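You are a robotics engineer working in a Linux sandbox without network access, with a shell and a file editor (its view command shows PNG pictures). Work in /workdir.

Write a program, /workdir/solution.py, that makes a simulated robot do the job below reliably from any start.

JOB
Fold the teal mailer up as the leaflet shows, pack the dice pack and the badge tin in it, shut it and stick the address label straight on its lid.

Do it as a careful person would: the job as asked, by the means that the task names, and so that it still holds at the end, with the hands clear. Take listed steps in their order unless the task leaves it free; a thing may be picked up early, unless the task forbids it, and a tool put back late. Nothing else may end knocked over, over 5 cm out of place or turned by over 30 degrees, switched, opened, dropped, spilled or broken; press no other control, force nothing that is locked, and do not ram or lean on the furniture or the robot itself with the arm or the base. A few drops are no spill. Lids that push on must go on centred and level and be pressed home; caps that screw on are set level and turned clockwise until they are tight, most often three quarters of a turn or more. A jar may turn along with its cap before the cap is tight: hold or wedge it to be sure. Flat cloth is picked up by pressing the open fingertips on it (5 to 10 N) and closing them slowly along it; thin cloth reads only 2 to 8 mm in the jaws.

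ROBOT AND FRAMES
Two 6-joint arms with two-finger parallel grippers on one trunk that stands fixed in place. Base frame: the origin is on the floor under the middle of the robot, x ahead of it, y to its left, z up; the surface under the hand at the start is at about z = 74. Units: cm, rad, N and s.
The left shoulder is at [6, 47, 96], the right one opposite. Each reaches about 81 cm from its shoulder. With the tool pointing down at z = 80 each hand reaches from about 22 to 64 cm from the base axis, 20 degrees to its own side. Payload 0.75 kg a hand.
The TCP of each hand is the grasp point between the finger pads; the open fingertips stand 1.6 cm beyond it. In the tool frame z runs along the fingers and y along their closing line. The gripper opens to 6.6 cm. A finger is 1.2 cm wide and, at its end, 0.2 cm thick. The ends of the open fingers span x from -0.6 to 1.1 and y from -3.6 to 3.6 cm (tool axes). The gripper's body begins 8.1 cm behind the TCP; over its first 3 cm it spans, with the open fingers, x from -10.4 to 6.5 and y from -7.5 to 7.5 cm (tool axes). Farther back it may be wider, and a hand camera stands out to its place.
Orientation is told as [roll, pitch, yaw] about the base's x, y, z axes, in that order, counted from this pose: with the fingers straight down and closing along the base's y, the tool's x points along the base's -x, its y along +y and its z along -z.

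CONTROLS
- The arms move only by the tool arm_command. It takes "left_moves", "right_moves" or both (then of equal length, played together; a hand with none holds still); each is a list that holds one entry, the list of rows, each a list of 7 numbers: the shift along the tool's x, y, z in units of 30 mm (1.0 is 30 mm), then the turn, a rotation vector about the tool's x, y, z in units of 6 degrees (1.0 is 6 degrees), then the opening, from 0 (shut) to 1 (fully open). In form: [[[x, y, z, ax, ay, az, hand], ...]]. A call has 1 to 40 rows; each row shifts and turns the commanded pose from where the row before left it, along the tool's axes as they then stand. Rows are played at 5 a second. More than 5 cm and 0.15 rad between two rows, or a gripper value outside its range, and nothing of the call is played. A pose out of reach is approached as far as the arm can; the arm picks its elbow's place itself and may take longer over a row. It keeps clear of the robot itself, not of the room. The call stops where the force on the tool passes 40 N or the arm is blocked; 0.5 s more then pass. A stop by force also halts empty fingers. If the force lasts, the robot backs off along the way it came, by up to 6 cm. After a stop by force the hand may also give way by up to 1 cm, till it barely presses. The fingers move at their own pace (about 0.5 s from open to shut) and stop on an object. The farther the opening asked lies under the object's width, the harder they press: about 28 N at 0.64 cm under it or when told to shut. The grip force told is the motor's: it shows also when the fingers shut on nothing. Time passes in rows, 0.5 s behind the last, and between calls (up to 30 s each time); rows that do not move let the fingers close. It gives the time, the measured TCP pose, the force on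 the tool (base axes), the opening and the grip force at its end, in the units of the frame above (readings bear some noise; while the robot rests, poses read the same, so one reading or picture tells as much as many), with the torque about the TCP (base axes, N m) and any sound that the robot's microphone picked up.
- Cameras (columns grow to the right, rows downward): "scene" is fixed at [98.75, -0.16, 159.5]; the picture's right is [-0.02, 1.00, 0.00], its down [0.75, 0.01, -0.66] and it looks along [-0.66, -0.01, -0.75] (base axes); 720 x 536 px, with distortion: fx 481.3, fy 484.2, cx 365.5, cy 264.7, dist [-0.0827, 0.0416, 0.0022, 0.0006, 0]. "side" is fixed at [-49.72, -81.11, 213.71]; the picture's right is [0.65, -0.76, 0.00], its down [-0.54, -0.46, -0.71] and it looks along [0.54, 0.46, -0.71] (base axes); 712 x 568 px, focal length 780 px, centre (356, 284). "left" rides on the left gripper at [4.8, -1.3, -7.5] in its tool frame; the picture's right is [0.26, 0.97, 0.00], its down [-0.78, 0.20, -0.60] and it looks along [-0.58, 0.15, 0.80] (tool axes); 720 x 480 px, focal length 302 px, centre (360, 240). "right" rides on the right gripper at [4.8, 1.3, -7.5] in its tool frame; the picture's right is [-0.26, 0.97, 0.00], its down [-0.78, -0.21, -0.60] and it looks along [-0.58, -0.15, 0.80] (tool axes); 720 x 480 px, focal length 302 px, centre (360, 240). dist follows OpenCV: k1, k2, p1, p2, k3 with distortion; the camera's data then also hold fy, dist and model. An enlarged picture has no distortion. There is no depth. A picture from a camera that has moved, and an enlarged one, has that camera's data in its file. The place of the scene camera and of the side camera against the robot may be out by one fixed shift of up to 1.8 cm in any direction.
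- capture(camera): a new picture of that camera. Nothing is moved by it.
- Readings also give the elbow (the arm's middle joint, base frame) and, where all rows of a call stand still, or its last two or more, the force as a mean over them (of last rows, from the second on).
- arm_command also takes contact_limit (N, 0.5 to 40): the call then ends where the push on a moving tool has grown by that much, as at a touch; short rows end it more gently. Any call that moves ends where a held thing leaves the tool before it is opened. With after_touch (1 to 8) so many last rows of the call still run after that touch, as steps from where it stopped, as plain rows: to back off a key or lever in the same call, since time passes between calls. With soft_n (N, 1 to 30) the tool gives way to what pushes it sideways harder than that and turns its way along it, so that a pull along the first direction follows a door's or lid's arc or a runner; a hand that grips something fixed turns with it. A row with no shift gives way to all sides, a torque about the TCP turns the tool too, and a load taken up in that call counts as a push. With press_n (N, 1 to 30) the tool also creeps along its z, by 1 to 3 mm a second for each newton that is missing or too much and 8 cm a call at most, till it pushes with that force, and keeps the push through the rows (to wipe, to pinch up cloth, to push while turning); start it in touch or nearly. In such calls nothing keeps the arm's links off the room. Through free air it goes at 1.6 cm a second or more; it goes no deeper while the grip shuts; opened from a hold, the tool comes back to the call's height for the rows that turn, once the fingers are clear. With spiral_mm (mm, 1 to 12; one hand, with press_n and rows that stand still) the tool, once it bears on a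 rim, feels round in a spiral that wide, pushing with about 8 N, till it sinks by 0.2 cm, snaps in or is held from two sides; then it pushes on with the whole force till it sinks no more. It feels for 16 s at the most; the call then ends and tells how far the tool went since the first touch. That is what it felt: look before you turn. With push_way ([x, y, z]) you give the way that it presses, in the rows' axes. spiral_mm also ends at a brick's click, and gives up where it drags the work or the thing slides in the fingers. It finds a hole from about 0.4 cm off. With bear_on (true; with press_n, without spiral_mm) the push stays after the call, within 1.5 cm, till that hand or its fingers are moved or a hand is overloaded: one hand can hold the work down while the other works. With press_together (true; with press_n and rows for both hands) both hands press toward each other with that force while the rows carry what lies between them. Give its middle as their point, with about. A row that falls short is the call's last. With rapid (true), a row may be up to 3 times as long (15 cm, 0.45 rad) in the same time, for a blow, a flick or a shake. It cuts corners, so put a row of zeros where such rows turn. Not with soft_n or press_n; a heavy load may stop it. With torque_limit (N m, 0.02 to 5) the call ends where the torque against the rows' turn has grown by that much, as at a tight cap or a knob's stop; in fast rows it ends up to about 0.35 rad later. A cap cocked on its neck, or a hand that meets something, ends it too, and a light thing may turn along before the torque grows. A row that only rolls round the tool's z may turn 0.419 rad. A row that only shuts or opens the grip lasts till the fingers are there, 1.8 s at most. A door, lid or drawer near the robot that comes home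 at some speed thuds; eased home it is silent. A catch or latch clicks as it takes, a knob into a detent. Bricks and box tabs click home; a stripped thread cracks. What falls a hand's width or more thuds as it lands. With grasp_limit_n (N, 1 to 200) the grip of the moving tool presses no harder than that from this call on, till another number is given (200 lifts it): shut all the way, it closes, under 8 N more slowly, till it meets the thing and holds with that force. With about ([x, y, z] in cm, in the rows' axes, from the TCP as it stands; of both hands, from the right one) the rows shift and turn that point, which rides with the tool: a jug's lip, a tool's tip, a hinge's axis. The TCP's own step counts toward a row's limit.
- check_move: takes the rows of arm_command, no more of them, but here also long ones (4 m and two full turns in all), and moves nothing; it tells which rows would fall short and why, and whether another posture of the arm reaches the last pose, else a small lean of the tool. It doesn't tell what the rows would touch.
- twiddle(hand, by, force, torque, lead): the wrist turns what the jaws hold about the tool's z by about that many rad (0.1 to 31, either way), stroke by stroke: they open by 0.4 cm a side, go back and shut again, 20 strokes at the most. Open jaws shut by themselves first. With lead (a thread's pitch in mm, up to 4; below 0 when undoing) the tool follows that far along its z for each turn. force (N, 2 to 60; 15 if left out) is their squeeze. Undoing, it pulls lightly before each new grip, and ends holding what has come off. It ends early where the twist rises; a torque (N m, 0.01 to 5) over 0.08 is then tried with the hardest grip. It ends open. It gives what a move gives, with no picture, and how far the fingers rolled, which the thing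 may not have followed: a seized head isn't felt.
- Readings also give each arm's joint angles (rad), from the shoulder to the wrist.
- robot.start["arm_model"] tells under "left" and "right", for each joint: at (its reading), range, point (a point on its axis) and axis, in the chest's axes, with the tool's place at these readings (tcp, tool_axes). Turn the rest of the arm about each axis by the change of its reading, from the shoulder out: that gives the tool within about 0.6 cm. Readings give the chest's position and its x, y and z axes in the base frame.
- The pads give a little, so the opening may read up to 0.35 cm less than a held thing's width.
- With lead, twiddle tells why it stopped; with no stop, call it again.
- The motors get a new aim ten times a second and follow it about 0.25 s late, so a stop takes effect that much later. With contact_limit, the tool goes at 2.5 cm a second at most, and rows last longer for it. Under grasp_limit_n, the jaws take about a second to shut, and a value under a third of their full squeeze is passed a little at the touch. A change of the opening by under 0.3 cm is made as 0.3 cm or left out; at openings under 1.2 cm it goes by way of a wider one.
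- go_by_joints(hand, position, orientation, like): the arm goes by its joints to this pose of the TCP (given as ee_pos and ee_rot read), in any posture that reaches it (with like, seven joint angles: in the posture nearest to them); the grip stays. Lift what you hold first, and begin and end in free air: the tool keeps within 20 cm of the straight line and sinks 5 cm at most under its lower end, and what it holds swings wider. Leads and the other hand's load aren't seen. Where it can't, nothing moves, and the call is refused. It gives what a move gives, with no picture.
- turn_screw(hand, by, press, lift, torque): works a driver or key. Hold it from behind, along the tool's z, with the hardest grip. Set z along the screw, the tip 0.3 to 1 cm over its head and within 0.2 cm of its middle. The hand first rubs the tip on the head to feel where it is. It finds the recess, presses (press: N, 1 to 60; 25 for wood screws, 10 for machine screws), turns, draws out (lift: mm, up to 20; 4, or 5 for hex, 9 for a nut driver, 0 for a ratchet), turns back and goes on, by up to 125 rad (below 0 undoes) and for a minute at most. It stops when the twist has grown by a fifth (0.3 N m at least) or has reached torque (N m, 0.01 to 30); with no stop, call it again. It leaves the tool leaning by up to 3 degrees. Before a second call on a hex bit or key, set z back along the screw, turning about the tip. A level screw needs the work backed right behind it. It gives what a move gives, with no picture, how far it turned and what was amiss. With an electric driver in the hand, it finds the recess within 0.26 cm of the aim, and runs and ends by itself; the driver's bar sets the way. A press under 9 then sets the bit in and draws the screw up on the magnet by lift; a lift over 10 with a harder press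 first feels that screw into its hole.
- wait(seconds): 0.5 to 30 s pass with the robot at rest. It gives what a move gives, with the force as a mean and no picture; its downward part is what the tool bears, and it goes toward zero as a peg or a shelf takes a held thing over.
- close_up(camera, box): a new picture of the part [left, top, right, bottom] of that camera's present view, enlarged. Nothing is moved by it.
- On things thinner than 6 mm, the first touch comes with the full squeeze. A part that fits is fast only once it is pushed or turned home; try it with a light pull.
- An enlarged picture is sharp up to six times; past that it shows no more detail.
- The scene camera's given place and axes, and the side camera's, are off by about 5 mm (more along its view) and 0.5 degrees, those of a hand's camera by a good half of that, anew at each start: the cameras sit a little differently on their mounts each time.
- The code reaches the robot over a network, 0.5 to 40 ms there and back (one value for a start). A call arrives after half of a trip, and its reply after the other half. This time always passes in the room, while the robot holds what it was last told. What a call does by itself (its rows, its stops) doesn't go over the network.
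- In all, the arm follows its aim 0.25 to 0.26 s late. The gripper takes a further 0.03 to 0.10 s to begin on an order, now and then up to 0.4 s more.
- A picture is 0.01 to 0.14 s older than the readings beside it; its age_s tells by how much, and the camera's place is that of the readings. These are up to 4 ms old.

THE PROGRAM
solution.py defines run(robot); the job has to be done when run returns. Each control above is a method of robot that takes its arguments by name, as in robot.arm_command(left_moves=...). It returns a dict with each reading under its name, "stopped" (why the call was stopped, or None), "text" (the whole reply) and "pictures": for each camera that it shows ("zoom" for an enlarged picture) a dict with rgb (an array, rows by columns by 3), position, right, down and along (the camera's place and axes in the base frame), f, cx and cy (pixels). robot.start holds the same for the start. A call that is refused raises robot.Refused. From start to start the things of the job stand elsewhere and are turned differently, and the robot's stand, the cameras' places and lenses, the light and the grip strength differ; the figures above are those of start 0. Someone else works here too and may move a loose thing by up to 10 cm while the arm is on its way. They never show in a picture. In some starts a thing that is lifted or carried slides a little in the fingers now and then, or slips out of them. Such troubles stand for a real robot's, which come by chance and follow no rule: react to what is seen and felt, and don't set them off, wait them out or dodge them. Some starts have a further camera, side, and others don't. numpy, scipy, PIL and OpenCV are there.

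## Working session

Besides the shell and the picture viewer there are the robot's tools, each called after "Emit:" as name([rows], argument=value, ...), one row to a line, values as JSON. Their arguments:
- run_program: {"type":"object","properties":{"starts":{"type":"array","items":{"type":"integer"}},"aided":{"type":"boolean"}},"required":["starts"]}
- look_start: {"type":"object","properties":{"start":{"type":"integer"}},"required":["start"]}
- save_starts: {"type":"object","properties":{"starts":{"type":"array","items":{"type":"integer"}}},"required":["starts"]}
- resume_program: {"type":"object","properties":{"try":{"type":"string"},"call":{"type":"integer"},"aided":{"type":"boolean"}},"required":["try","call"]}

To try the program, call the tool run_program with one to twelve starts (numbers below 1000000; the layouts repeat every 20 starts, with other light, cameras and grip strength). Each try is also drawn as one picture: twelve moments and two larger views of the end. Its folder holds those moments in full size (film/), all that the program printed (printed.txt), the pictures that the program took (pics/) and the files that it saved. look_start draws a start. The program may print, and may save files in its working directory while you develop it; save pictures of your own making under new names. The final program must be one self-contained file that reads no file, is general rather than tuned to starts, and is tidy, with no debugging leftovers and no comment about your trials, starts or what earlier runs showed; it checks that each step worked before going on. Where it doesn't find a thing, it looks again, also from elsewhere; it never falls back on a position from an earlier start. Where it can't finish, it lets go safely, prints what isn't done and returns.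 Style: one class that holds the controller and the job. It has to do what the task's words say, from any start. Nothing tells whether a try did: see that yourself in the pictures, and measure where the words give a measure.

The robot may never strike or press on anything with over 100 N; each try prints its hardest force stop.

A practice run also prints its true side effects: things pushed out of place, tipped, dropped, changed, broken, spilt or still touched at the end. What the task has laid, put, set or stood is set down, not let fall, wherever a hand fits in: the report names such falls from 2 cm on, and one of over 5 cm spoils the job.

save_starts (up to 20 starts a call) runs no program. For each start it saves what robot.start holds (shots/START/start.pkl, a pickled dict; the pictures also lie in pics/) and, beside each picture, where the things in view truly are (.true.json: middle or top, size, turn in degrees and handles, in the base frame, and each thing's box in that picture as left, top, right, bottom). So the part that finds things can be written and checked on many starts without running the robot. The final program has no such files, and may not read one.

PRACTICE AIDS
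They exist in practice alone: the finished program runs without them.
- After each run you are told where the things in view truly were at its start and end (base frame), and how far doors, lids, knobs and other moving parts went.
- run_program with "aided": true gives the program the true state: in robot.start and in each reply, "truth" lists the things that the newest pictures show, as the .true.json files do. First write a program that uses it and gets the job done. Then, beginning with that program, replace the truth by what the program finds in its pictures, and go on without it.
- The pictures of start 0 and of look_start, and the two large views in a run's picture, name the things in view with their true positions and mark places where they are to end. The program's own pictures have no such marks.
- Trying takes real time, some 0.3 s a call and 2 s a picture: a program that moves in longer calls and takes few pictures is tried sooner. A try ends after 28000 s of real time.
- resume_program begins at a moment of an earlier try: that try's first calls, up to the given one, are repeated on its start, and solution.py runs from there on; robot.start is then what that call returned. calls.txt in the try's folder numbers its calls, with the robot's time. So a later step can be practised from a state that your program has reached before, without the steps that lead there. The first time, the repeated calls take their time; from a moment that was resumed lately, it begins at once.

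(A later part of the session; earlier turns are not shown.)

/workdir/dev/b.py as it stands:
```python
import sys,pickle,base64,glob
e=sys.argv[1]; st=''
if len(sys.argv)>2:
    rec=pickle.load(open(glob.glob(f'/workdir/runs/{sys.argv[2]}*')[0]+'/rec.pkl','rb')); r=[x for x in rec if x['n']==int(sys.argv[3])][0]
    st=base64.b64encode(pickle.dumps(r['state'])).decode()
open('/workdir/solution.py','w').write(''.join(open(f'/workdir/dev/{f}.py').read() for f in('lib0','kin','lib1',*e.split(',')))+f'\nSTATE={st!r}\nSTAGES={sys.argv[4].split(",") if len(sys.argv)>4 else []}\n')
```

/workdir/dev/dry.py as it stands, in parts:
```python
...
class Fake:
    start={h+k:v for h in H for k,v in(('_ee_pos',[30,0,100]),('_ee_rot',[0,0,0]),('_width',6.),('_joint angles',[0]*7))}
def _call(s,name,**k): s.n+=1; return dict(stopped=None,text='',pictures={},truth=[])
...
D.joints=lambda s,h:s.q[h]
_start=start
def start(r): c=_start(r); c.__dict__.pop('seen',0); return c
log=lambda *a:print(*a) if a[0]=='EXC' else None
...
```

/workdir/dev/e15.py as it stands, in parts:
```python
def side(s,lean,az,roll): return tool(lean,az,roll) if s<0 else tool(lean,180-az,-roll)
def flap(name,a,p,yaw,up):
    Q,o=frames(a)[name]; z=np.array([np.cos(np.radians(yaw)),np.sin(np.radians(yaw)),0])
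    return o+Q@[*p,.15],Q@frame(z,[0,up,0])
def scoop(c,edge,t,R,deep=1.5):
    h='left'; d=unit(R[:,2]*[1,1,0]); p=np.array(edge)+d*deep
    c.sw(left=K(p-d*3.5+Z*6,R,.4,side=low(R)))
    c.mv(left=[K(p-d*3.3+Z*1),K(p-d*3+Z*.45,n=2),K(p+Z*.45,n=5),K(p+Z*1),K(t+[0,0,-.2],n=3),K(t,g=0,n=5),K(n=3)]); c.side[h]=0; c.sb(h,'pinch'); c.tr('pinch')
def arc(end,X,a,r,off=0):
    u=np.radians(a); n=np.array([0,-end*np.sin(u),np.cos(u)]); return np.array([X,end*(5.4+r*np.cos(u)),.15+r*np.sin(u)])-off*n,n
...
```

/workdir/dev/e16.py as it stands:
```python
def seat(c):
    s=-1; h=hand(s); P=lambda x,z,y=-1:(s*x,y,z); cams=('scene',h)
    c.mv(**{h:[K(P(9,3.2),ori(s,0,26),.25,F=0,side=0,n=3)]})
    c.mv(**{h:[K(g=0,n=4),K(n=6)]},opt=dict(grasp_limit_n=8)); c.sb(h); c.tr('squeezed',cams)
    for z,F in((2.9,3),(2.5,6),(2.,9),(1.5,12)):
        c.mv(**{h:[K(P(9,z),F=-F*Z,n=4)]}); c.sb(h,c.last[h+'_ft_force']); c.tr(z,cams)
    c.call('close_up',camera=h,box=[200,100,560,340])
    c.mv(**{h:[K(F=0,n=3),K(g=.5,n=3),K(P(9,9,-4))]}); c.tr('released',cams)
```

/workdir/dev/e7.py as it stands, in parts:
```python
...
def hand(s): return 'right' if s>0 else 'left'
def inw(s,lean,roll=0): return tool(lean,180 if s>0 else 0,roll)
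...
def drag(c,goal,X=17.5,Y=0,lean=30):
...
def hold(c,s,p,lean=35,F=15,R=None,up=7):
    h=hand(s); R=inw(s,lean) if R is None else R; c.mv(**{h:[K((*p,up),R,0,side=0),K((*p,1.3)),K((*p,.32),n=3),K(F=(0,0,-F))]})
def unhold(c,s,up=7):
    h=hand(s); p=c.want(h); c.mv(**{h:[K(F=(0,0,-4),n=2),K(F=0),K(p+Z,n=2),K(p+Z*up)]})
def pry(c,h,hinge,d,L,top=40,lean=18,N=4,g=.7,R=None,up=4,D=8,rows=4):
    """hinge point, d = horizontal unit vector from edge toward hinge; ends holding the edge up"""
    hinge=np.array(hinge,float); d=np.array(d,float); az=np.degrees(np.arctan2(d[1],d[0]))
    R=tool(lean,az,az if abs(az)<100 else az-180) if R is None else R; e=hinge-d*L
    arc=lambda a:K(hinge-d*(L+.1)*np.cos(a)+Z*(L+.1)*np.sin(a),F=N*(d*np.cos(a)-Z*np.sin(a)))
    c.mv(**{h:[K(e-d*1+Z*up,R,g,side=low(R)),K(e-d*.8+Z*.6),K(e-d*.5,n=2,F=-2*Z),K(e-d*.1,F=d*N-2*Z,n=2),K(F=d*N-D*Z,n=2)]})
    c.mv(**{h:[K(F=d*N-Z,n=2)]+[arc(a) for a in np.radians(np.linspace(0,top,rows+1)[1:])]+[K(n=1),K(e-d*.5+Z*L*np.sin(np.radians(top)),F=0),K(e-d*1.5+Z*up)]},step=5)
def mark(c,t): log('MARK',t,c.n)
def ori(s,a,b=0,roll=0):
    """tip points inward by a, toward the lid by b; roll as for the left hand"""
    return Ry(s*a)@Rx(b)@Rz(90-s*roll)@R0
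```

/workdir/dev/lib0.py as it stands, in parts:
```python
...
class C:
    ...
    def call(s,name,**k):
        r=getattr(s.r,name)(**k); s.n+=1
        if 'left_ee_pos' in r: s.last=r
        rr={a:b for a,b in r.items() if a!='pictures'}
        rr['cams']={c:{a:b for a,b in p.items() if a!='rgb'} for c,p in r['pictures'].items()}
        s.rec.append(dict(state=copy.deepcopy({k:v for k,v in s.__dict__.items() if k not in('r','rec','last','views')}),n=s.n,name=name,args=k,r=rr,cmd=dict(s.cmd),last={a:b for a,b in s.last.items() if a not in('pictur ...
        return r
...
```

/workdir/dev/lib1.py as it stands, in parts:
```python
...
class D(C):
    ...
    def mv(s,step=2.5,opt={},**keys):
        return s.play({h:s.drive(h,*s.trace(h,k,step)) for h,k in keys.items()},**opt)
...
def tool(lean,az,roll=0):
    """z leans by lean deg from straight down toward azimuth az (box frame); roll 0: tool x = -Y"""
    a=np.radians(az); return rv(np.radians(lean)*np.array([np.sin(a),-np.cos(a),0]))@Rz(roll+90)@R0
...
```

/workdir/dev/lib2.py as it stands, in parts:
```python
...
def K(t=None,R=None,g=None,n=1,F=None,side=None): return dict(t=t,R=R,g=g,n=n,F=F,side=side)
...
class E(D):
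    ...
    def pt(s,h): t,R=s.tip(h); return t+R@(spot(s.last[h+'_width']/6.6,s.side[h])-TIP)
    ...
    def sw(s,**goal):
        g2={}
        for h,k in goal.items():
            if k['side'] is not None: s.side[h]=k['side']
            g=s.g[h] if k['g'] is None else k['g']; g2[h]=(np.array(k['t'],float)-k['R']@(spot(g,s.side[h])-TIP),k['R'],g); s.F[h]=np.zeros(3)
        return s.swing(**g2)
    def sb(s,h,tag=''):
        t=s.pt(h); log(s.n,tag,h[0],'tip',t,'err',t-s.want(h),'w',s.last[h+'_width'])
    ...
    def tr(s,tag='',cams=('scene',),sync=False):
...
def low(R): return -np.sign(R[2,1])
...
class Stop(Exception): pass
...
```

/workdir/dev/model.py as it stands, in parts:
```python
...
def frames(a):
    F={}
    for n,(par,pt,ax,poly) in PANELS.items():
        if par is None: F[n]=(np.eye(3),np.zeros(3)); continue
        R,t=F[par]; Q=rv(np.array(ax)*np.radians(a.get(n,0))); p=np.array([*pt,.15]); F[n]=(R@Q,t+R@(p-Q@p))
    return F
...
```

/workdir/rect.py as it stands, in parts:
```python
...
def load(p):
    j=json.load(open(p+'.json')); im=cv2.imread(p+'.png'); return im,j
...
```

View /workdir/v/a.png

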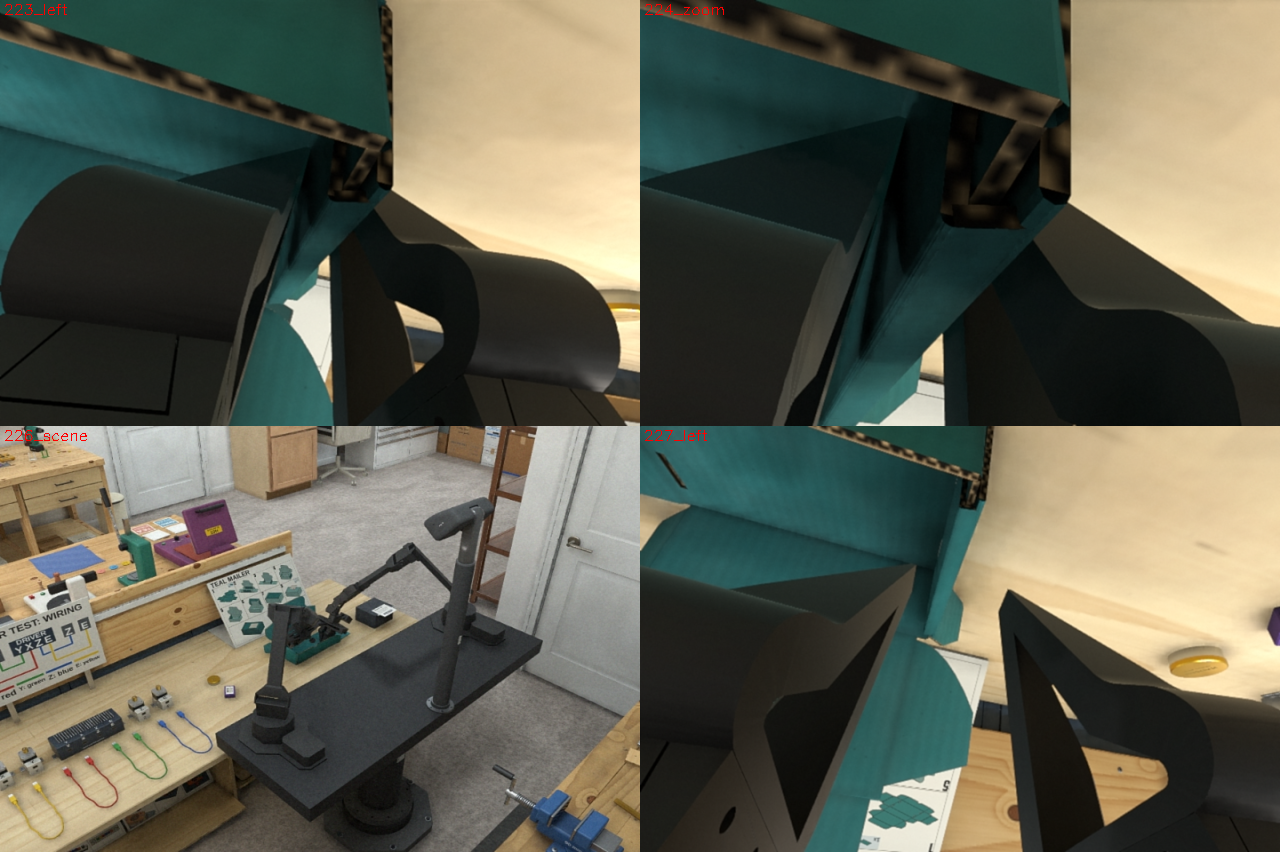

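```bash
cd /workdir && cat >> dev/e16.py <<'E'
def top_press(c):
    s=-1; h=hand(s); P=lambda x,z,y=-1:(s*x,y,z); cams=('scene',h)
    c.mv(**{h:[K(P(8.85,8.5),ori(s,0,15),0,side=0),K(P(8.85,6.9),n=3),K(P(8.85,6.35),n=3)]})
    for F in (3,6,10,15):
        c.mv(**{h:[K(P(8.85,6.25),F=-F*Z,n=4)]}); c.sb(h,c.last[h+'_ft_force']); c.tr(F,cams)
    c.call('wait',seconds=3); c.tr('3s',cams)
    c.mv(**{h:[K(F=0,n=3),K(P(9,9,-4))]}); c.tr('released',cams); c.call('wait',seconds=20); c.tr('20s',cams)
E
python3 dev/b.py lib2,model,e7,e13,e15,e16 041 189 top_press
```

```text
(no output)
```

Emit:
resume_program(try="041_start14", call=189, aided=true)

```text
start 14: the program ran to its end; ended at 367 s after 23 calls; force stops 0; side effects: mailer is still touched; picture: runs/042_start14/film.png
truly, at the start (base frame, cm): teal mailer middle [32.6, 1.7, 74.1], turned -103.0 degrees; dice pack middle [39.8, 39.2, 74.9], turned -36.0 degrees; teal mailer inside top [33.0, 1.7, 74.3], turned -103.0 degrees; badge tin middle [49.3, 39.2, 74.8], turned -11.0 degrees; address label middle [34.6, -36.4, 81.5], turned -88.0 degrees; teal mailer right back ear middle [38.1, -11.1, 74.1], turned to 0.0 degrees (shut 90.0, open 0.0); teal mailer right outer wall middle [29.9, -10.3, 74.1], turned to -0.0 degrees (shut 90.0, open 0.0); teal mailer right wall top middle [29.2, -13.5, 74.1], turned to 0.0 degrees (shut 90.0, open 0.0); teal mailer right inner wall middle [28.5, -16.6, 74.1], turned to 0.0 degrees (shut 90.0, open 0.0); teal mailer back wall middle [40.7, -0.1, 74.1], turned to -0.0 degrees (shut 90.0, open 0.0); teal mailer right front ear middle [22.1, -7.6, 74.1], turned to -0.0 degrees (shut 90.0, open 0.0); teal mailer right lid wing middle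 [46.5, -12.0, 74.1], turned to 0.0 degrees (shut 90.0, open 0.0); teal mailer left inner wall middle [36.6, 20.1, 74.1], turned to 0.0 degrees (shut 90.0, open 0.0); teal mailer left wall top middle [35.9, 17.0, 74.1], turned to 0.0 degrees (shut 90.0, open 0.0); teal mailer lid middle [48.7, -1.8, 74.1], turned to -0.0 degrees (shut 90.0, open 0.0); teal mailer front wall middle [24.4, 3.5, 74.1], turned to 0.0 degrees (shut 90.0, open 0.0)
truly, at the end (base frame, cm): teal mailer middle [42.4, 1.4, 74.2], turned -88.0 degrees; dice pack middle [39.8, 39.2, 74.9], turned -36.0 degrees; teal mailer inside top [42.8, 1.4, 74.3], turned -88.0 degrees; badge tin middle [49.3, 39.2, 74.8], turned -11.0 degrees; address label middle [34.6, -36.4, 81.5], turned -88.0 degrees; teal mailer right front ear middle [37.1, -10.2, 76.9], turned to -6.9 degrees (shut 90.0, open 0.0); teal mailer right outer wall middle [42.9, -10.9, 74.2], turned to 0.8 degrees (shut 90.0, open 0.0); teal mailer left wall top middle [42.1, 10.4, 80.1], turned to 80.6 degrees (shut 90.0, open 0.0); teal mailer left front ear middle [38.9, 10.3, 77.1], turned to 89.4 degrees (shut 90.0, open 0.0); teal mailer front wall middle [36.9, 1.2, 77.1], turned to 87.6 degrees (shut 90.0, open 0.0); teal mailer right wall top middle [43.0, -14.2, 74.2], turned to 1.1 degrees (shut 90.0, open 0.0); teal mailer left inner wall middle [42.1, 10.0, 77.3], turned to 98.6 degrees (shut 90.0, open 0.0); teal mailer left outer wall middle [42.1, 10.8, 77.1], turned to 89.5 degrees (shut 90.0, open 0.0); teal mailer right back ear middle [50.1, -9.1, 76.7], turned to -38.5 degrees (shut 90.0, open 0.0); teal mailer left lid wing middle [48.6, 12.0, 85.3], turned to -1.1 degrees (shut 90.0, open 0.0); teal mailer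 back wall middle [48.2, 1.6, 77.1], turned to 82.4 degrees (shut 90.0, open 0.0)
truly, parts that move: teal mailer right back ear turns from 90 (shut) to 0 (open) degrees: 0 at the start, -38.6 to 0 on the way, -38.5 at the end; teal mailer right outer wall turns from 90 (shut) to 0 (open) degrees: -0 at the start, -0 to 0.9 on the way, 0.8 at the end; teal mailer right wall top turns from 90 (shut) to 0 (open) degrees: 0 at the start, 0 to 1.1 on the way, 1.1 at the end; teal mailer right inner wall turns from 90 (shut) to 0 (open) degrees: 0 at the start, 0 to 0 on the way, 0 at the end; teal mailer back wall turns from 90 (shut) to 0 (open) degrees: -0 at the start, -0 to 82.4 on the way, 82.4 at the end; teal mailer right front ear turns from 90 (shut) to 0 (open) degrees: -0 at the start, -6.9 to -0 on the way, -6.9 at the end; teal mailer right lid wing turns from 90 (shut) to 0 (open) degrees: 0 at the start, 0 to 0 on the way, 0 at the end; teal mailer left inner wall turns from 90 (shut) to 0 (open) degrees: 0 at the start, 0 to 110.5 on the way, 98.6 at the end
```

```bash
cd /workdir && dev/l
```

```text
/workdir/runs/042_start14
190 T start [42.4 1.4 74.2] -88.0 0 fw=82.3 liw=103.5
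192 [3.0 -3.7 8.4] l tip [-9.19 -0.75 6.34] err [-0.34 0.25 0.09] w 0.0
194 T 3 [42.4 1.4 74.1] -88.0 0 lbe=-54.6
195 [-1.6 3.0 10.7] l tip [-9.09 -0.68 6.35] err [-0.24 0.32 0.1] w 0.0
197 T 6 [42.4 1.4 74.1] -88.0 0 liw=102.5 lwt=76.6
198 [7.2 -6.7 16.1] l tip [-9.11 -0.7 6.32] err [-0.26 0.3 0.07] w 0.0
200 T 10 [42.4 1.4 74.1] -88.0 0 liw=101.3 lwt=77.8
201 [1.5 0.9 18.8] l tip [-9.2 -0.8 6.27] err [-0.35 0.2 0.02] w 0.0
203 T 15 [42.4 1.4 74.1] -88.0 0 liw=100.0 lwt=79.1
206 T 3s [42.4 1.4 74.1] -88.0 0 liw=98.6 lwt=80.6
209 T released [42.4 1.4 74.1] -88.0 0 fw=85.2
212 T 20s [42.4 1.4 74.2] -88.0 0 fw=87.6
```

```bash
cd /workdir && python3 - <<'E'
s=open('dev/e16.py').read()
s=s.replace("P(8.85,","P(8.45,").replace("for F in (3,6,10,15):","for F in (5,10,15,20):").replace("seconds=20); c.tr('20s'","seconds=10); c.tr('10s'")
open('dev/e16.py','w').write(s)
E
python3 dev/b.py lib2,model,e7,e13,e15,e16 042 212 top_press
```

```text
(no output)
```

Emit:
resume_program(try="042_start14", call=212, aided=true)

```text
start 14: the program ran to its end; ended at 391 s after 23 calls; force stops 0; side effects: mailer is still touched; picture: runs/043_start14/film.png
truly, at the start (base frame, cm): teal mailer middle [32.6, 1.7, 74.1], turned -103.0 degrees; dice pack middle [39.8, 39.2, 74.9], turned -36.0 degrees; teal mailer inside top [33.0, 1.7, 74.3], turned -103.0 degrees; badge tin middle [49.3, 39.2, 74.8], turned -11.0 degrees; address label middle [34.6, -36.4, 81.5], turned -88.0 degrees; teal mailer right back ear middle [38.1, -11.1, 74.1], turned to 0.0 degrees (shut 90.0, open 0.0); teal mailer right outer wall middle [29.9, -10.3, 74.1], turned to -0.0 degrees (shut 90.0, open 0.0); teal mailer right wall top middle [29.2, -13.5, 74.1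], turned to 0.0 degrees (shut 90.0, open 0.0); teal mailer right inner wall middle [28.5, -16.6, 74.1], turned to 0.0 degrees (shut 90.0, open 0.0); teal mailer back wall middle [40.7, -0.1, 74.1], turned to -0.0 degrees (shut 90.0, open 0.0); teal mailer right front ear middle [22.1, -7.6, 74.1], turned to -0.0 degrees (shut 90.0, open 0.0); teal mailer right lid wing middle [46.5, -12.0, 74.1], turned to 0.0 degrees (shut 90.0, open 0.0); teal mailer left inner wall middle [36.6, 20.1, 74.1], turned to 0.0 degrees (shut 90.0, open 0.0); teal mailer left wall top middle [35.9, 17.0, 74.1], turned to 0.0 degrees (shut 90.0, open 0.0); teal mailer lid middle [48.7, -1.8, 74.1], turned to -0.0 degrees (shut 90.0, open 0.0); teal mailer front wall middle [24.4, 3.5, 74.1], turned to 0.0 degrees (shut 90.0, open 0.0)
truly, at the end (base frame, cm): teal mailer middle [42.4, 1.4, 74.1], turned -87.0 degrees; dice pack middle [39.8, 39.2, 74.9], turned -36.0 degrees; teal mailer inside top [42.8, 1.5, 74.3], turned -87.0 degrees; badge tin middle [49.3, 39.2, 74.8], turned -11.0 degrees; address label middle [34.6, -36.4, 81.5], turned -88.0 degrees; teal mailer right front ear middle [37.1, -10.2, 76.9], turned to -6.9 degrees (shut 90.0, open 0.0); teal mailer right outer wall middle [42.9, -10.9, 74.2], turned to 0.8 degrees (shut 90.0, open 0.0); teal mailer left wall top middle [42.0, 10.5, 80.1], turned to 89.9 degrees (shut 90.0, open 0.0); teal mailer left front ear middle [38.8, 10.3, 77.0], turned to 89.4 degrees (shut 90.0, open 0.0); teal mailer front wall middle [36.9, 1.2, 77.1], turned to 87.9 degrees (shut 90.0, open 0.0); teal mailer right wall top middle [43.1, -14.1, 74.2], turned to 1.1 degrees (shut 90.0, open 0.0); teal mailer left inner wall middle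 [42.0, 10.1, 77.2], turned to 89.5 degrees (shut 90.0, open 0.0); teal mailer left outer wall middle [41.9, 10.8, 77.1], turned to 89.4 degrees (shut 90.0, open 0.0); teal mailer right back ear middle [50.1, -9.1, 76.7], turned to -38.5 degrees (shut 90.0, open 0.0); teal mailer left lid wing middle [48.4, 12.1, 85.3], turned to -1.1 degrees (shut 90.0, open 0.0); teal mailer back wall middle [48.2, 1.7, 77.1], turned to 82.6 degrees (shut 90.0, open 0.0)
truly, parts that move: teal mailer right back ear turns from 90 (shut) to 0 (open) degrees: 0 at the start, -38.5 to 0 on the way, -38.5 at the end; teal mailer right outer wall turns from 90 (shut) to 0 (open) degrees: -0 at the start, -0 to 0.9 on the way, 0.8 at the end; teal mailer right wall top turns from 90 (shut) to 0 (open) degrees: 0 at the start, 0 to 1.1 on the way, 1.1 at the end; teal mailer right inner wall turns from 90 (shut) to 0 (open) degrees: 0 at the start, 0 to 0 on the way, 0 at the end; teal mailer back wall turns from 90 (shut) to 0 (open) degrees: -0 at the start, -0 to 82.6 on the way, 82.6 at the end; teal mailer right front ear turns from 90 (shut) to 0 (open) degrees: -0 at the start, -6.9 to -0 on the way, -6.9 at the end; teal mailer right lid wing turns from 90 (shut) to 0 (open) degrees: 0 at the start, 0 to 0 on the way, 0 at the end; teal mailer left inner wall turns from 90 (shut) to 0 (open) degrees: 0 at the start, 0 to 103.5 on the way, 89.5 at the end
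```

```bash
cd /workdir && dev/l
```

```text
/workdir/runs/043_start14
213 T start [42.4 1.4 74.2] -88.0 0 fw=87.6
215 [3.1 -3.4 10.9] l tip [-8.77 -0.66 6.37] err [-0.32 0.34 0.12] w 0.0
217 T 5 [42.4 1.4 74.1] -88.0 0 lbe=-56.0
218 [2.0 -0.3 14.2] l tip [-8.78 -0.67 6.35] err [-0.33 0.33 0.1] w 0.0
220 T 10 [42.4 1.4 74.1] -88.0 0 
221 [7.1 -5.4 19.4] l tip [-8.78 -0.68 6.3] err [-0.33 0.32 0.05] w 0.0
223 T 15 [42.4 1.4 74.1] -88.0 0 liw=95.2 lwt=84.1
224 [5.8 -2.0 21.6] l tip [-8.78 -0.72 6.26] err [-0.33 0.28 0.01] w 0.0
226 T 20 [42.4 1.4 74.1] -88.0 0 liw=91.8 lwt=87.5
229 T 3s [42.4 1.4 74.1] -87.0 0 lbe=-57.5 liw=90.4 lwt=88.9
232 T released [42.4 1.4 74.1] -87.0 0 bw=82.6 liw=89.4 lwt=89.9
235 T 10s [42.4 1.4 74.1] -87.0 0 
```

```bash
cd /workdir
cat > dev/e17.py <<'E'
def squash(c,P,N,end):
    h='left'; cams=('scene','right')
    def ang(): t=c.pt(h); return np.degrees(np.arctan2(t[2]-.15,end*t[1]-5.4))+2
    c.mv(left=[K(P(151),F=N(150)*7,n=10)])
    F=7
    for i in range(12):
        a=ang()
        if a>157: break
        F=min(F+.7,13); c.mv(left=[K(P(max(151,a+3)),F=N(152)*F,n=5)])
    c.sb(h,(i,round(a),c.last['left_ft_force'])); c.call('wait',seconds=1); c.tr('over',cams)
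def back_press(c):
    h='left'; X=-4; P=lambda a,r=5.:arc(1,X,a,r)[0]; N=lambda a:arc(1,X,a,1)[1]; R=ori(-1,28,-8)
    c.sw(left=K((-19,15,16),ori(-1,40,-8),0,side=0)); c.mv(left=[K((X-3,16,17),R)]); c.busy=['wingL','lid','tuck','back']
    c.mv(left=[K((X,4,14)),K(P(115,9)),K(P(128,6),F=N(128)*1.5)]+[K(P(a),F=N(a)*F,n=3) for a,F in((135,2.5),(142,4))]); squash(c,P,N,1)
    c.mv(left=[K(P(140),F=0),K(P(125,7)),K((X,5,14)),K((X-3,14,17)),K((-19,14,16),ori(-1,40,-8))]); c.ang['back']=93; c.busy=[]
    unhold(c,1); c.tr('end',('scene','right'),sync=True); mark(c,'back done')
def to_p2(c):
    c.sw(left=K((-20,0,10),inw(-1,20),0,side=0)); drag(c,(42,1,-np.pi/2),16.5,-2.5,20); c.tr('',('right',)); mark(c,'P2')
def front_set(c):
    h='left'
    hold(c,1,(3,-3),F=16,R=inw(1,40,110)); c.busy=['front','fearL','fearR']
    pry(c,h,(-9,-8,0),(1,0,0),4.9,top=45,N=3,R=tool(18,0,0),rows=5); c.tr('pried',sync=True)
    ear=lambda th:flap('fearL',{'front':th,'fearL':np.interp(th,[0,50],[40,30])},(-12.3,-8.6),6,1)
    scoop(c,(-13.9,-8.7,0),*ear(0))
    c.mv(left=[K(*ear(th)) for th in(*range(5,46,5),40,30)]); t,R=ear(30); c.mv(left=[K(g=.4,n=4),K(t-R[:,2]*5)]); c.tr('released',sync=True); mark(c,'front set')
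def front_press(c):
    h='left'; X=5; R=tool(34,58,30); P=lambda a,r=5.2:arc(-1,X,a,r)[0]; N=lambda a:arc(-1,X,a,1)[1]
    unhold(c,1,3); c.mv(right=[K((8,-4,3))]); hold(c,1,(12,-1.5),F=16,up=4,R=tool(42,185,100))
    c.sw(left=K((-8,-13,9),tool(15,60,30),0,side=0))
    c.mv(left=[K(P(0,7.5)+Z*6,R),K(P(0,7.2)+Z*.55),K(P(8,5.3))]+[K(P(a),F=N(a)*np.interp(a,[15,45],[.5,2.2])) for a in range(15,136,8)]+[K(P(142),F=N(142)*4,n=4)]); c.tr('',sync=True); squash(c,P,N,-1)
    c.mv(left=[K(P(a),F=0) for a in range(143,70,-12)]+[K(P(60,7)),K(P(60,7)+[-8,0,3])]); c.ang['front']=90; c.busy=[]; c.tr('front',('scene','right'),sync=True); mark(c,'front done')
def ear(c,s,end):
    h=hand(s); name=('fear' if end<0 else 'bear')+'LR'[s>0]; c.busy=[name]
    def at(e,off=.5,r=3.7):
        Q,o=frames({**c.ang,name:e})[name]; return o+Q@[s*(9+r),end*(5.25+np.interp(e,[90,152],[3,1.4])),-off],Q[:,2]
    R=side(s,*((48,-5,15) if end<0 else (52,15,0)))
    c.mv(**{h:[K((s*17,end*11,4),R,0,side=0),K((s*13,end*11,3.2)),K(at(-25,1)[0])]+[K(at(e)[0],F=at(e)[1]*np.interp(e,[0,25],[0,.8])) for e in np.linspace(0,158,14)]}); c.sb(h,name); c.tr(name,('scene',hand(-s)))
    c.call('wait',seconds=3)
    c.mv(**{h:[K(at(e)[0],F=0) for e in np.linspace(158,75,5)[1:]]+[K(at(75,6)[0]+Z*2)]}); c.ang[name]=88; c.tr('',('scene',hand(-s)))
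def ears(c,s):
    h=hand(s); c.mv(**{h:[K((s*14,-12,8),side(s,25,60,30))]}); c.sw(**{h:K((s*17,-11,7),side(s,48,-5,15),0)})
    ear(c,s,-1); c.mv(**{h:[K((s*18,3,5))]}); ear(c,s,1); mark(c,'ears')
def left_ears(c): ears(c,-1)
def wall_up(c,s):
    h=hand(s); n='LR'[s>0]; c.busy=['outer'+n,'top'+n,'inner'+n]; P=lambda x,z,y=-1:(s*x,y,z); V=lambda x,z:np.array([-s*x,0,z])
    A=lambda th,r:P(9.33+r*np.cos(np.radians(th)),.15+r*np.sin(np.radians(th)))
    pry(c,h,(s*9.33,0,0),(-s,0,0),12.24,top=48,N=3,R=ori(s,18),rows=9,up=5); c.tr('pried',('scene',h),sync=True)
    if c.seen.get(n.lower()+'ow',0)<8: raise Stop('no set')
    R=ori(s,50); c.mv(**{h:[K(P(24.5,4),R,.9,side=low(R)),K(P(23.5,1.5)),K(P(21,1),n=3),K(P(19.5,1.3),F=V(.3,.3),n=2)]+
      [K(p,ori(s,a,b),g,F=V(np.cos(np.radians(a)),np.sin(np.radians(a))),n=3) for p,a,b,g in((P(17.3,2.2),50,0,.7),(A(33,6.3),50,0,.4),(A(55,6.2),32,0,.3),(A(72,6.2),15,15,.3),(A(89,6.2),-3,25,.3))]})
    c.call('wait',seconds=2); c.tr('up'); mark(c,'outer up')
def top_fold(c,s):
    h=hand(s); P=lambda x,z,y=-1:(s*x,y,z); A=lambda th,r:P(9.33+r*np.cos(np.radians(th)),.15+r*np.sin(np.radians(th)))
    c.mv(**{h:[K(A(78,6.15),ori(s,5,22),F=0,n=3),K(A(80,6.15),g=0,side=0,n=4),K(n=3)]+[K(A(th,6.15),ori(s,a,20),n=4) for th,a in((68,-10),(58,-25),(50,-40))]})
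    c.call('wait',seconds=2); c.tr('held')
    c.mv(**{h:[K(A(50,6.15),ori(s,-12,22)),K(g=.4,n=3),K(P(12.3,12.5,-3),ori(s,0,20))]}); c.tr('free',('scene',h,hand(-s)),sync=True); mark(c,'top folded')
def curl(c,s):
    h=hand(s); P=lambda x,z,y=-1:(s*x,y,z); V=lambda x,z:np.array([-s*x,0,z]); cams=('scene',hand(-s))
    R=ori(s,20,16); c.mv(**{h:[K(P(15,13),R,1.,side=-low(R)),K(P(14.5,10))]+[K(P(x,z),ori(s,a,b),g,F=V(*F),n=3) for x,z,a,b,g,F in((11,9.8,20,16,1,(.5,0)),(8,9,18,20,1,(.8,-.3)),(6,7.5,16,23,1,(.5,-.8)),(4.8,5.8,14,25,1,(0,-1.5)),(5,4,12,26,.9,(-.7,-2)),(6.2,3,8,26,.62,(-1.5,-1.5)),(7.5,3,3,26,.38,(-1,-1)))]}); c.sb(h); c.tr('',cams)
    mark(c,'straddled')
    c.mv(**{h:[K(P(9,3.2),ori(s,0,26),.25,F=0,side=0,n=3)]})
    c.mv(**{h:[K(g=0,n=4),K(n=6)]},opt=dict(grasp_limit_n=8)); c.sb(h); c.tr('squeezed',cams)
    c.mv(**{h:[K(P(9,1.7),F=-11*Z,n=14),K(n=4)]}); c.sb(h,c.last[h+'_ft_force']); c.tr('down',cams)
    c.mv(**{h:[K(F=0,n=3),K(g=.4,n=3),K(P(9,8.5,-4))]},opt=dict(grasp_limit_n=200)); c.tr('released',cams,sync=True); mark(c,'rolled')
def seat(c,s):
    h=hand(s); P=lambda x,z,y=-1:(s*x,y,z); cams=('scene',hand(-s))
    c.mv(**{h:[K(P(8.7,8.5),ori(s,0,18),0,side=0),K(P(8.7,6.9),n=3),K(P(8.7,6.35),n=3),K(P(8.7,6.2),F=-19*Z,n=12)]}); c.sb(h); c.tr('press',cams)
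    c.call('wait',seconds=4); c.sb(h,c.last[h+'_ft_force'])
    c.mv(**{h:[K(F=0,n=3),K(P(9,9,-3))]}); c.tr('seated',cams); mark(c,'seated')
def left_wall(c):
    unhold(c,1,4); c.mv(right=[K((14,-6,10))]); c.sw(right=K((12,-3,8),ori(1,32,8,90))); hold(c,1,(7,-2.5),F=15,up=4,R=ori(1,32,8,90))
    c.sw(left=K((-23,0,7),ori(-1,18),.7,side=0))
    wall_up(c,-1); top_fold(c,-1); curl(c,-1); seat(c,-1); c.ang.update(outerL=90,topL=90,innerL=90,fearL=90,bearL=90,front=88,back=88); c.busy=[]
E
sed -i "s/('_width',6.),/('_width',6.),('_ft_force',0),/; s/^_start=start/_start=start/; s/c.__dict__.pop('seen',0); return c/c.__dict__.pop('seen',0); c.last=Fake.start; return c/" dev/dry.py
python3 dev/b.py lib2,model,e7,e13,e15,e17 040 50 back_press,to_p2,front_set,front_press,left_ears,left_wall && python3 dev/dry.py 1
```

```text
51 c.sw(left=K((-19,15,16),ori(-1,40,-8 | 21 r.rail/feeder=0.0@0
60 c.mv(**{hand(s):[K((s*(X+2),Y,8),inw | 8 r.rail/feeder=0.1@6
61 c.mv(**{hand(s):[K(d*u+rz(a*u)@P[s], | 12 r.rail/feeder=0.2@0 r.rail/wingR=-0.1@8 l.rail/wingL=0.2@6
62 c.mv(**{hand(s):[K(F=(0,0,-5),n=2),K | 8 r.rail/feeder=0.9@0
63 hold(c,1,(3,-3),F=16,R=inw(1,40,110) | 29 r.rail/lid=0.0@20 r.rail/tuck=0.5@18
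64 pry(c,h,(-9,-8,0),(1,0,0),4.9,top=45 | 12 r.rail/lid=0.3@0 r.rail/wingR=0.1@0
68 c.mv(left=[K(*ear(th)) for th in(*ra | 12  lq5=2.93
70 unhold(c,1,3); c.mv(right=[K((8,-4,3 | 6 r.rail/lid=0.1@5 r.rail/wingR=-0.0@5
71 unhold(c,1,3); c.mv(right=[K((8,-4,3 | 3 r.rail/wingR=0.3@0
72 unhold(c,1,3); c.mv(right=[K((8,-4,3 | 11 r.rail/wingR=0.6@0
74 c.mv(left=[K(P(0,7.5)+Z*6,R),K(P(0,7 | 30 l.cam/platform=0.6@8 l.big/lid=1.0@29
75 c.mv(left=[K(P(151),F=N(150)*7,n=10) | 10 l.big/lid=0.5@9
76 F=min(F+.7,13); c.mv(left=[K(P(max(1 | 5 l.big/lid=0.4@2
78 c.mv(left=[K(P(a),F=0) for a in rang | 13 l.big/lid=0.6@0
86 c.mv(**{h:[K((s*17,end*11,4),R,0,sid | 23 l.rail/innerL=1.0@22 l.body/wingL=1.0@22
93 unhold(c,1,4); c.mv(right=[K((14,-6, | 11 r.rail/wingR=1.0@2 r.fing/fearR=-0.1@4 r.fing/front=-0.1@6
97 R=ori(s,50); c.mv(**{h:[K(P(24.5,4), | 31 l.big/tuck=-0.1@30
99 c.mv(**{h:[K(A(78,6.15),ori(s,5,22), | 22 l.big/lid=-0.1@16 l.big/wingL=0.6@20 l.rail/front=0.5@21
101 c.mv(**{h:[K(A(50,6.15),ori(s,-12,22 | 12 l.big/wingL=0.4@2
102 R=ori(s,20,16); c.mv(**{h:[K(P(15,13 | 27 l.big/lid=0.0@22 l.big/tuck=0.0@24
104 c.mv(**{h:[K(g=0,n=4),K(n=6)]},opt=d | 10 l.big/lid=0.1@0 l.big/wingL=0.7@0 l.fing/fearL=-0.1@4
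105 c.mv(**{h:[K(P(9,1.7),F=-11*Z,n=14), | 18 l.big/wingL=0.1@8
106 c.mv(**{h:[K(F=0,n=3),K(g=.4,n=3),K( | 9 l.big/tuck=0.6@0
```

Emit:
resume_program(try="040_start14", call=50, aided=true)

```text
start 14: the program ran to its end; ended at 329 s after 109 calls; force stops 0; side effects: mailer is still touched; mailer front is still touched; picture: runs/044_start14/film.png
truly, at the start (base frame, cm): teal mailer middle [32.6, 1.7, 74.1], turned -103.0 degrees; dice pack middle [39.8, 39.2, 74.9], turned -36.0 degrees; teal mailer inside top [33.0, 1.7, 74.3], turned -103.0 degrees; badge tin middle [49.3, 39.2, 74.8], turned -11.0 degrees; address label middle [34.6, -36.4, 81.5], turned -88.0 degrees; teal mailer right back ear middle [38.1, -11.1, 74.1], turned to 0.0 degrees (shut 90.0, open 0.0); teal mailer right outer wall middle [29.9, -10.3, 74.1], turned to -0.0 degrees (shut 90.0, open 0.0); teal mailer right wall top middle [29.2, -13.5, 74.1], turned to 0.0 degrees (shut 90.0, open 0.0); teal mailer right inner wall middle [28.5, -16.6, 74.1], turned to 0.0 degrees (shut 90.0, open 0.0); teal mailer back wall middle [40.7, -0.1, 74.1], turned to -0.0 degrees (shut 90.0, open 0.0); teal mailer right front ear middle [22.1, -7.6, 74.1], turned to -0.0 degrees (shut 90.0, open 0.0); teal mailer right lid wing middle [46.5, -12.0, 74.1], turned to 0.0 degrees (shut 90.0, open 0.0); teal mailer left inner wall middle [36.6, 20.1, 74.1], turned to 0.0 degrees (shut 90.0, open 0.0); teal mailer left wall top middle [35.9, 17.0, 74.1], turned to 0.0 degrees (shut 90.0, open 0.0); teal mailer lid middle [48.7, -1.8, 74.1], turned to -0.0 degrees (shut 90.0, open 0.0); teal mailer front wall middle [24.4, 3.5, 74.1], turned to 0.0 degrees (shut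 90.0, open 0.0)
truly, at the end (base frame, cm): teal mailer middle [43.0, 1.5, 74.1], turned -92.0 degrees; dice pack middle [39.8, 39.2, 74.9], turned -36.0 degrees; teal mailer inside top [43.4, 1.5, 74.3], turned -92.0 degrees; badge tin middle [49.3, 39.2, 74.8], turned -11.0 degrees; address label middle [34.6, -36.4, 81.5], turned -88.0 degrees; teal mailer right front ear middle [35.6, -9.3, 76.7], turned to -30.7 degrees (shut 90.0, open 0.0); teal mailer right outer wall middle [42.6, -10.7, 74.2], turned to 0.6 degrees (shut 90.0, open 0.0); teal mailer left inner wall middle [43.3, 11.8, 80.4], turned to 66.0 degrees (shut 90.0, open 0.0); teal mailer left front ear middle [39.7, 10.5, 77.3], turned to 92.7 degrees (shut 90.0, open 0.0); teal mailer left wall top middle [43.4, 14.5, 79.1], turned to 42.4 degrees (shut 90.0, open 0.0); teal mailer right wall top middle [42.5, -14.0, 74.2], turned to 0.9 degrees (shut 90.0, open 0.0); teal mailer front wall middle [37.1, 1.7, 77.0], turned to 80.6 degrees (shut 90.0, open 0.0); teal mailer left outer wall middle [43.3, 12.7, 76.5], turned to 51.5 degrees (shut 90.0, open 0.0); teal mailer left lid wing middle [49.2, 11.7, 85.3], turned to -1.1 degrees (shut 90.0, open 0.0); teal mailer left back ear middle [46.5, 10.6, 77.1], turned to 85.9 degrees (shut 90.0, open 0.0); teal mailer right back ear middle [49.7, -9.5, 76.8], turned to -38.1 degrees (shut 90.0, open 0.0)
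truly, parts that move: teal mailer right back ear turns from 90 (shut) to 0 (open) degrees: 0 at the start, -75.3 to 0.2 on the way, -38.1 at the end; teal mailer right outer wall turns from 90 (shut) to 0 (open) degrees: -0 at the start, -0.1 to 1 on the way, 0.6 at the end; teal mailer right wall top turns from 90 (shut) to 0 (open) degrees: 0 at the start, -0.9 to 0.9 on the way, 0.9 at the end; teal mailer right inner wall turns from 90 (shut) to 0 (open) degrees: 0 at the start, 0 to 1 on the way, 0.1 at the end; teal mailer back wall turns from 90 (shut) to 0 (open) degrees: -0 at the start, -0 to 161.6 on the way, 86.6 at the end; teal mailer right front ear turns from 90 (shut) to 0 (open) degrees: -0 at the start, -64.4 to 1.2 on the way, -30.7 at the end; teal mailer right lid wing turns from 90 (shut) to 0 (open) degrees: 0 at the start, 0 to 0.3 on the way, 0.3 at the end; teal mailer left inner wall turns from 90 (shut) to 0 (open) degrees: 0 at the start, -0.1 to 113.3 on the way, 66 at the end
```

```bash
cd /workdir && dev/l
```

```text
/workdir/runs/044_start14
51 T start [32.6 0.1 74.2] -92.0 0 llw=-1.2
59 (4 161 [6.1 -2.9 12.5]) l tip [-3.84 0.26 2.11] err [0.16 -0.45 0.25] w 0.0
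62 T over [32.6 0.1 74.1] -91.0 0 bw=161.6 lbe=-75.3 rbe=-75.3
66 T end [32.6 0.2 74.2] -91.0 0 bw=96.7 l=4.5 lbe=-38.2 rbe=-38.2 riw=0.1 rwt=-0.1
MARK back done 66
drag err [0.04 0.55 0.0] [0.05 0.57 0.0]
drag err [0.06 0.4 0.0] [0.07 0.29 0.0]
drag err [0.05 0.33 0.0] [0.06 0.27 0.0]
73 T dragged [42.3 1.1 74.2] -91.0 0 
74 T  [42.3 1.1 74.2] -91.0 0 
MARK P2 74
78 T pried [42.4 1.2 74.1] -91.0 0 bw=89.4 lfe=17.5
80 pinch l tip [-11.48 -8.43 2.31] err [-0.01 0.17 -0.03] w 0.17
81 T pinch [42.4 1.2 74.1] -91.0 0 fw=0.8 lfe=40.0
84 T released [42.4 1.2 74.1] -91.0 0 fw=17.3 lfe=19.5
MARK front set 84
90 T  [42.7 1.4 74.2] -91.0 0 fw=139.2 lfe=-2.4 rfe=-20.8 rwt=0.9
95 (4 158 [-11.3 5.8 10.9]) l tip [5.1 -0.82 2.2] err [0.1 -0.23 0.07] w 0.0
98 T over [42.7 1.3 74.1] -92.0 0 fw=158.6 lfe=-64.4 rfe=-64.4
101 T front [42.7 1.3 74.2] -92.0 0 fw=92.8 lfe=-30.8 rfe=-30.8
MARK front done 101
105 fearL l tip [-5.74 -3.47 1.52] err [0.08 -0.06 0.12] w 0.0
107 T fearL [42.9 1.2 74.2] -92.0 0 fw=83.9 lfe=161.5 low=-1.0 lwt=1.1
111 T  [42.9 1.2 74.2] -92.0 0 lfe=92.6 liw=1.2
113 bearL l tip [-6.07 3.44 1.32] err [-0.26 0.09 0.03] w 0.0
115 T bearL [42.9 1.2 74.2] -92.0 0 bw=86.7 lbe=150.2
119 T  [42.9 1.2 74.2] -92.0 0 lbe=85.9
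MARK ears 119
129 T pried [43.0 1.5 74.1] -92.0 0 fw=80.7 liw=-0.1 low=12.4 lwt=-0.4
132 T up [43.1 1.5 74.1] -92.0 0 lbe=90.1 liw=1.1 low=90.4 lwt=2.0
MARK outer up 132
135 T held [42.9 1.5 74.1] -92.0 0 lbe=85.9 liw=4.9 low=49.2 lwt=75.7 row=1.0
139 T free [43.0 1.5 74.1] -92.0 0 liw=1.5 lwt=40.9
MARK top folded 139
140  l tip [-7.45 -1.09 3.08] err [0.05 -0.09 0.08] w 2.55
142 T  [42.9 1.6 74.2] -92.0 0 lbe=89.3 lfe=89.2 liw=91.3 low=88.8 lwt=72.6
MARK straddled 142
144  l tip [-8.94 -1.12 3.27] err [0.06 -0.12 0.07] w 0.91
146 T squeezed [43.0 1.5 74.2] -92.0 0 lfe=90.0 liw=110.7 low=90.0 lwt=68.8
147 [0.5 1.0 11.5] l tip [-8.93 -1.22 1.49] err [0.07 -0.22 -0.21] w 0.91
149 T down [43.0 1.5 74.1] -92.0 0 liw=113.3 lwt=66.6
152 T released [43.0 1.5 74.1] -92.0 0 lbe=85.9 lfe=87.9 liw=66.0 low=51.5 lwt=42.4
MARK rolled 152
153  l tip [-8.88 -1.01 6.38] err [-0.18 -0.01 0.18] w 0.0
155 T press [43.0 1.5 74.1] -92.0 0 lfe=91.1 liw=72.2 lwt=45.8
156 [3.9 -1.1 25.9] l tip [-8.9 -1.03 6.35] err [-0.2 -0.03 0.15] w 0.0
159 T seated [43.0 1.5 74.1] -92.0 0 lfe=92.7 liw=66.0 lwt=42.4
MARK seated 159
```

```bash
cd /workdir && python3 - <<'E'
import pickle,glob
for run,a,b in(('041',169,188),('044',140,151)):
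    rec=pickle.load(open(glob.glob(f'/workdir/runs/{run}*')[0]+'/rec.pkl','rb'))
    for x in rec:
        r=x['r']
        if a<=x['n']<=b and x['name']=='arm_command': print(x['n'],r['clock'],r['left_width'],r['left_finger_force'],r['left_ft_force'],[round(v[-1],2) for v in x['args']['left_moves'][0]][:6])
E
grep -o "middle[^;]*" runs/044*/printed.txt | head -0; ls runs/044*/pics | grep right.png | tail -6
```

```text
170 320.8 1.65 1.4 [0.1, -1.3, -9.5] [0.34, 0.29, 0.25]
171 323.8 1.08 6.4 [3.1, -3.5, -1.9] [0.19, 0.12, 0.06, 0.0, 0.0, 0.0]
174 325.2 0.91 14.9 [-5.5, 7.0, 10.0] [0.0, 0.0, 0.0, 0.0]
177 326.7 0.88 13.8 [-9.0, 11.2, 20.5] [0.0, 0.0, 0.0, 0.0]
180 328.1 0.91 15.3 [-3.6, 5.6, 22.9] [0.0, 0.0, 0.0, 0.0]
183 329.6 0.91 15.1 [-4.6, 7.8, 23.5] [0.0, 0.0, 0.0, 0.0]
187 332.4 3.33 0.1 [7.7, -11.1, -6.1] [0.0, 0.0, 0.0, 0.17, 0.33, 0.5]
140 306.8 2.55 1.5 [-6.1, 7.8, 3.4] [0.55, 0.7, 0.85, 1.0, 1.0, 1.0]
143 308.1 1.47 2.5 [-5.7, 7.2, 1.6] [0.34, 0.29, 0.25]
144 310.6 0.91 6.4 [-4.9, 6.8, 2.6] [0.19, 0.12, 0.06, 0.0, 0.0, 0.0]
147 314.9 0.91 7.0 [0.5, 1.0, 11.5] [0.0, 0.0, 0.0, 0.0, 0.0, 0.0]
150 317.6 2.62 0.0 [7.3, -10.0, -5.5] [0.0, 0.0, 0.0, 0.13, 0.27, 0.4]
173_right.png
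177_right.png
180_right.png
183_right.png
186_right.png
190_right.png
```

```bash
cd /workdir
cat > dev/e18.py <<'E'
def grip_front(c,X=6):
    R=ori(1,18,0,90); p=lambda z:np.array([X,-5.4,3.6])+R[:,2]*-(z-3.6)
    c.mv(right=[K(p(9),R,.55,side=0),K(p(3.6),n=4),K(g=0,n=4),K(n=2),K(F=-10*Z,n=3)]); c.sb('right','front grip')
def left_wall(c):
    unhold(c,1,4); c.mv(right=[K((14,-3,10))]); c.sw(right=K((9,-5.4,11),ori(1,18,0,90),.55)); grip_front(c); c.tr('held',('scene','right'),sync=True); c.ang.update(front=90,back=87)
    c.sw(left=K((-23,0,7),ori(-1,18),.7,side=0))
    wall_up(c,-1); top_fold(c,-1); curl(c,-1); catch(c,-1); seat(c,-1); c.ang.update(outerL=90,topL=90,innerL=90,fearL=90,bearL=90,front=88,back=88); c.busy=[]
def curl(c,s):
    h=hand(s); P=lambda x,z,y=-1:(s*x,y,z); V=lambda x,z:np.array([-s*x,0,z]); cams=('scene',hand(-s))
    R=ori(s,20,16); c.mv(**{h:[K(P(15,13),R,1.,side=-low(R)),K(P(14.5,10))]+[K(P(x,z),ori(s,a,b),g,F=V(*F),n=3) for x,z,a,b,g,F in((11,9.8,20,16,1,(.5,0)),(8,9,18,20,1,(.8,-.3)),(6,7.5,16,23,1,(.5,-.8)),(4.8,5.8,14,25,1,(0,-1.5)),(5,4.3,12,26,.9,(-.7,-2)),(6.2,3.8,8,26,.62,(-1.5,-1.5)),(7.5,3.8,3,26,.38,(-1,-1)))]}); c.sb(h); c.tr('',cams)
    mark(c,'straddled')
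def catch(c,s):
    h=hand(s); P=lambda x,z,y=-1:(s*x,y,z); cams=('scene',hand(-s))
    c.mv(**{h:[K(P(9,4),ori(s,0,26),.2,F=0,side=0,n=3)]}); c.sb(h); c.tr('near',cams)
    c.mv(**{h:[K(g=0,n=3),K(n=5)]},opt=dict(grasp_limit_n=15)); c.sb(h,c.last[h+'_finger_force']); c.tr('squeezed',cams)
    for z,F in((3.5,8),(2.8,12),(2,12)): c.mv(**{h:[K(P(9,z),F=-F*Z,n=6)]}); c.sb(h,(c.last[h+'_ft_force'],c.last[h+'_finger_force'])); c.tr('down',cams)
    c.mv(**{h:[K(c.pt(h),F=0,n=3),K(g=.4,n=3),K(P(9,8.5,-4))]},opt=dict(grasp_limit_n=200)); c.tr('released',cams,sync=True); mark(c,'rolled')
E
python3 dev/b.py lib2,model,e7,e13,e15,e17,e18 044 119 left_wall && python3 dev/dry.py 1
```

```text
125 c.mv(right=[K(p(9),R,.55,side=0),K(p | 15 r.fing/front=-0.1@10
129 R=ori(s,50); c.mv(**{h:[K(P(24.5,4), | 31 l.big/tuck=0.7@28
131 c.mv(**{h:[K(A(78,6.15),ori(s,5,22), | 22 l.big/tuck=0.4@14 l.big/lid=0.2@20 l.rail/front=0.5@21
133 c.mv(**{h:[K(A(50,6.15),ori(s,-12,22 | 12 l.big/lid=0.3@0 l.big/tuck=0.5@0 l.big/wingL=1.0@0
136 c.mv(**{h:[K(g=0,n=3),K(n=5)]},opt=d | 8 l.fing/fearL=-0.1@2
EXC KeyError('left_finger_force')
```

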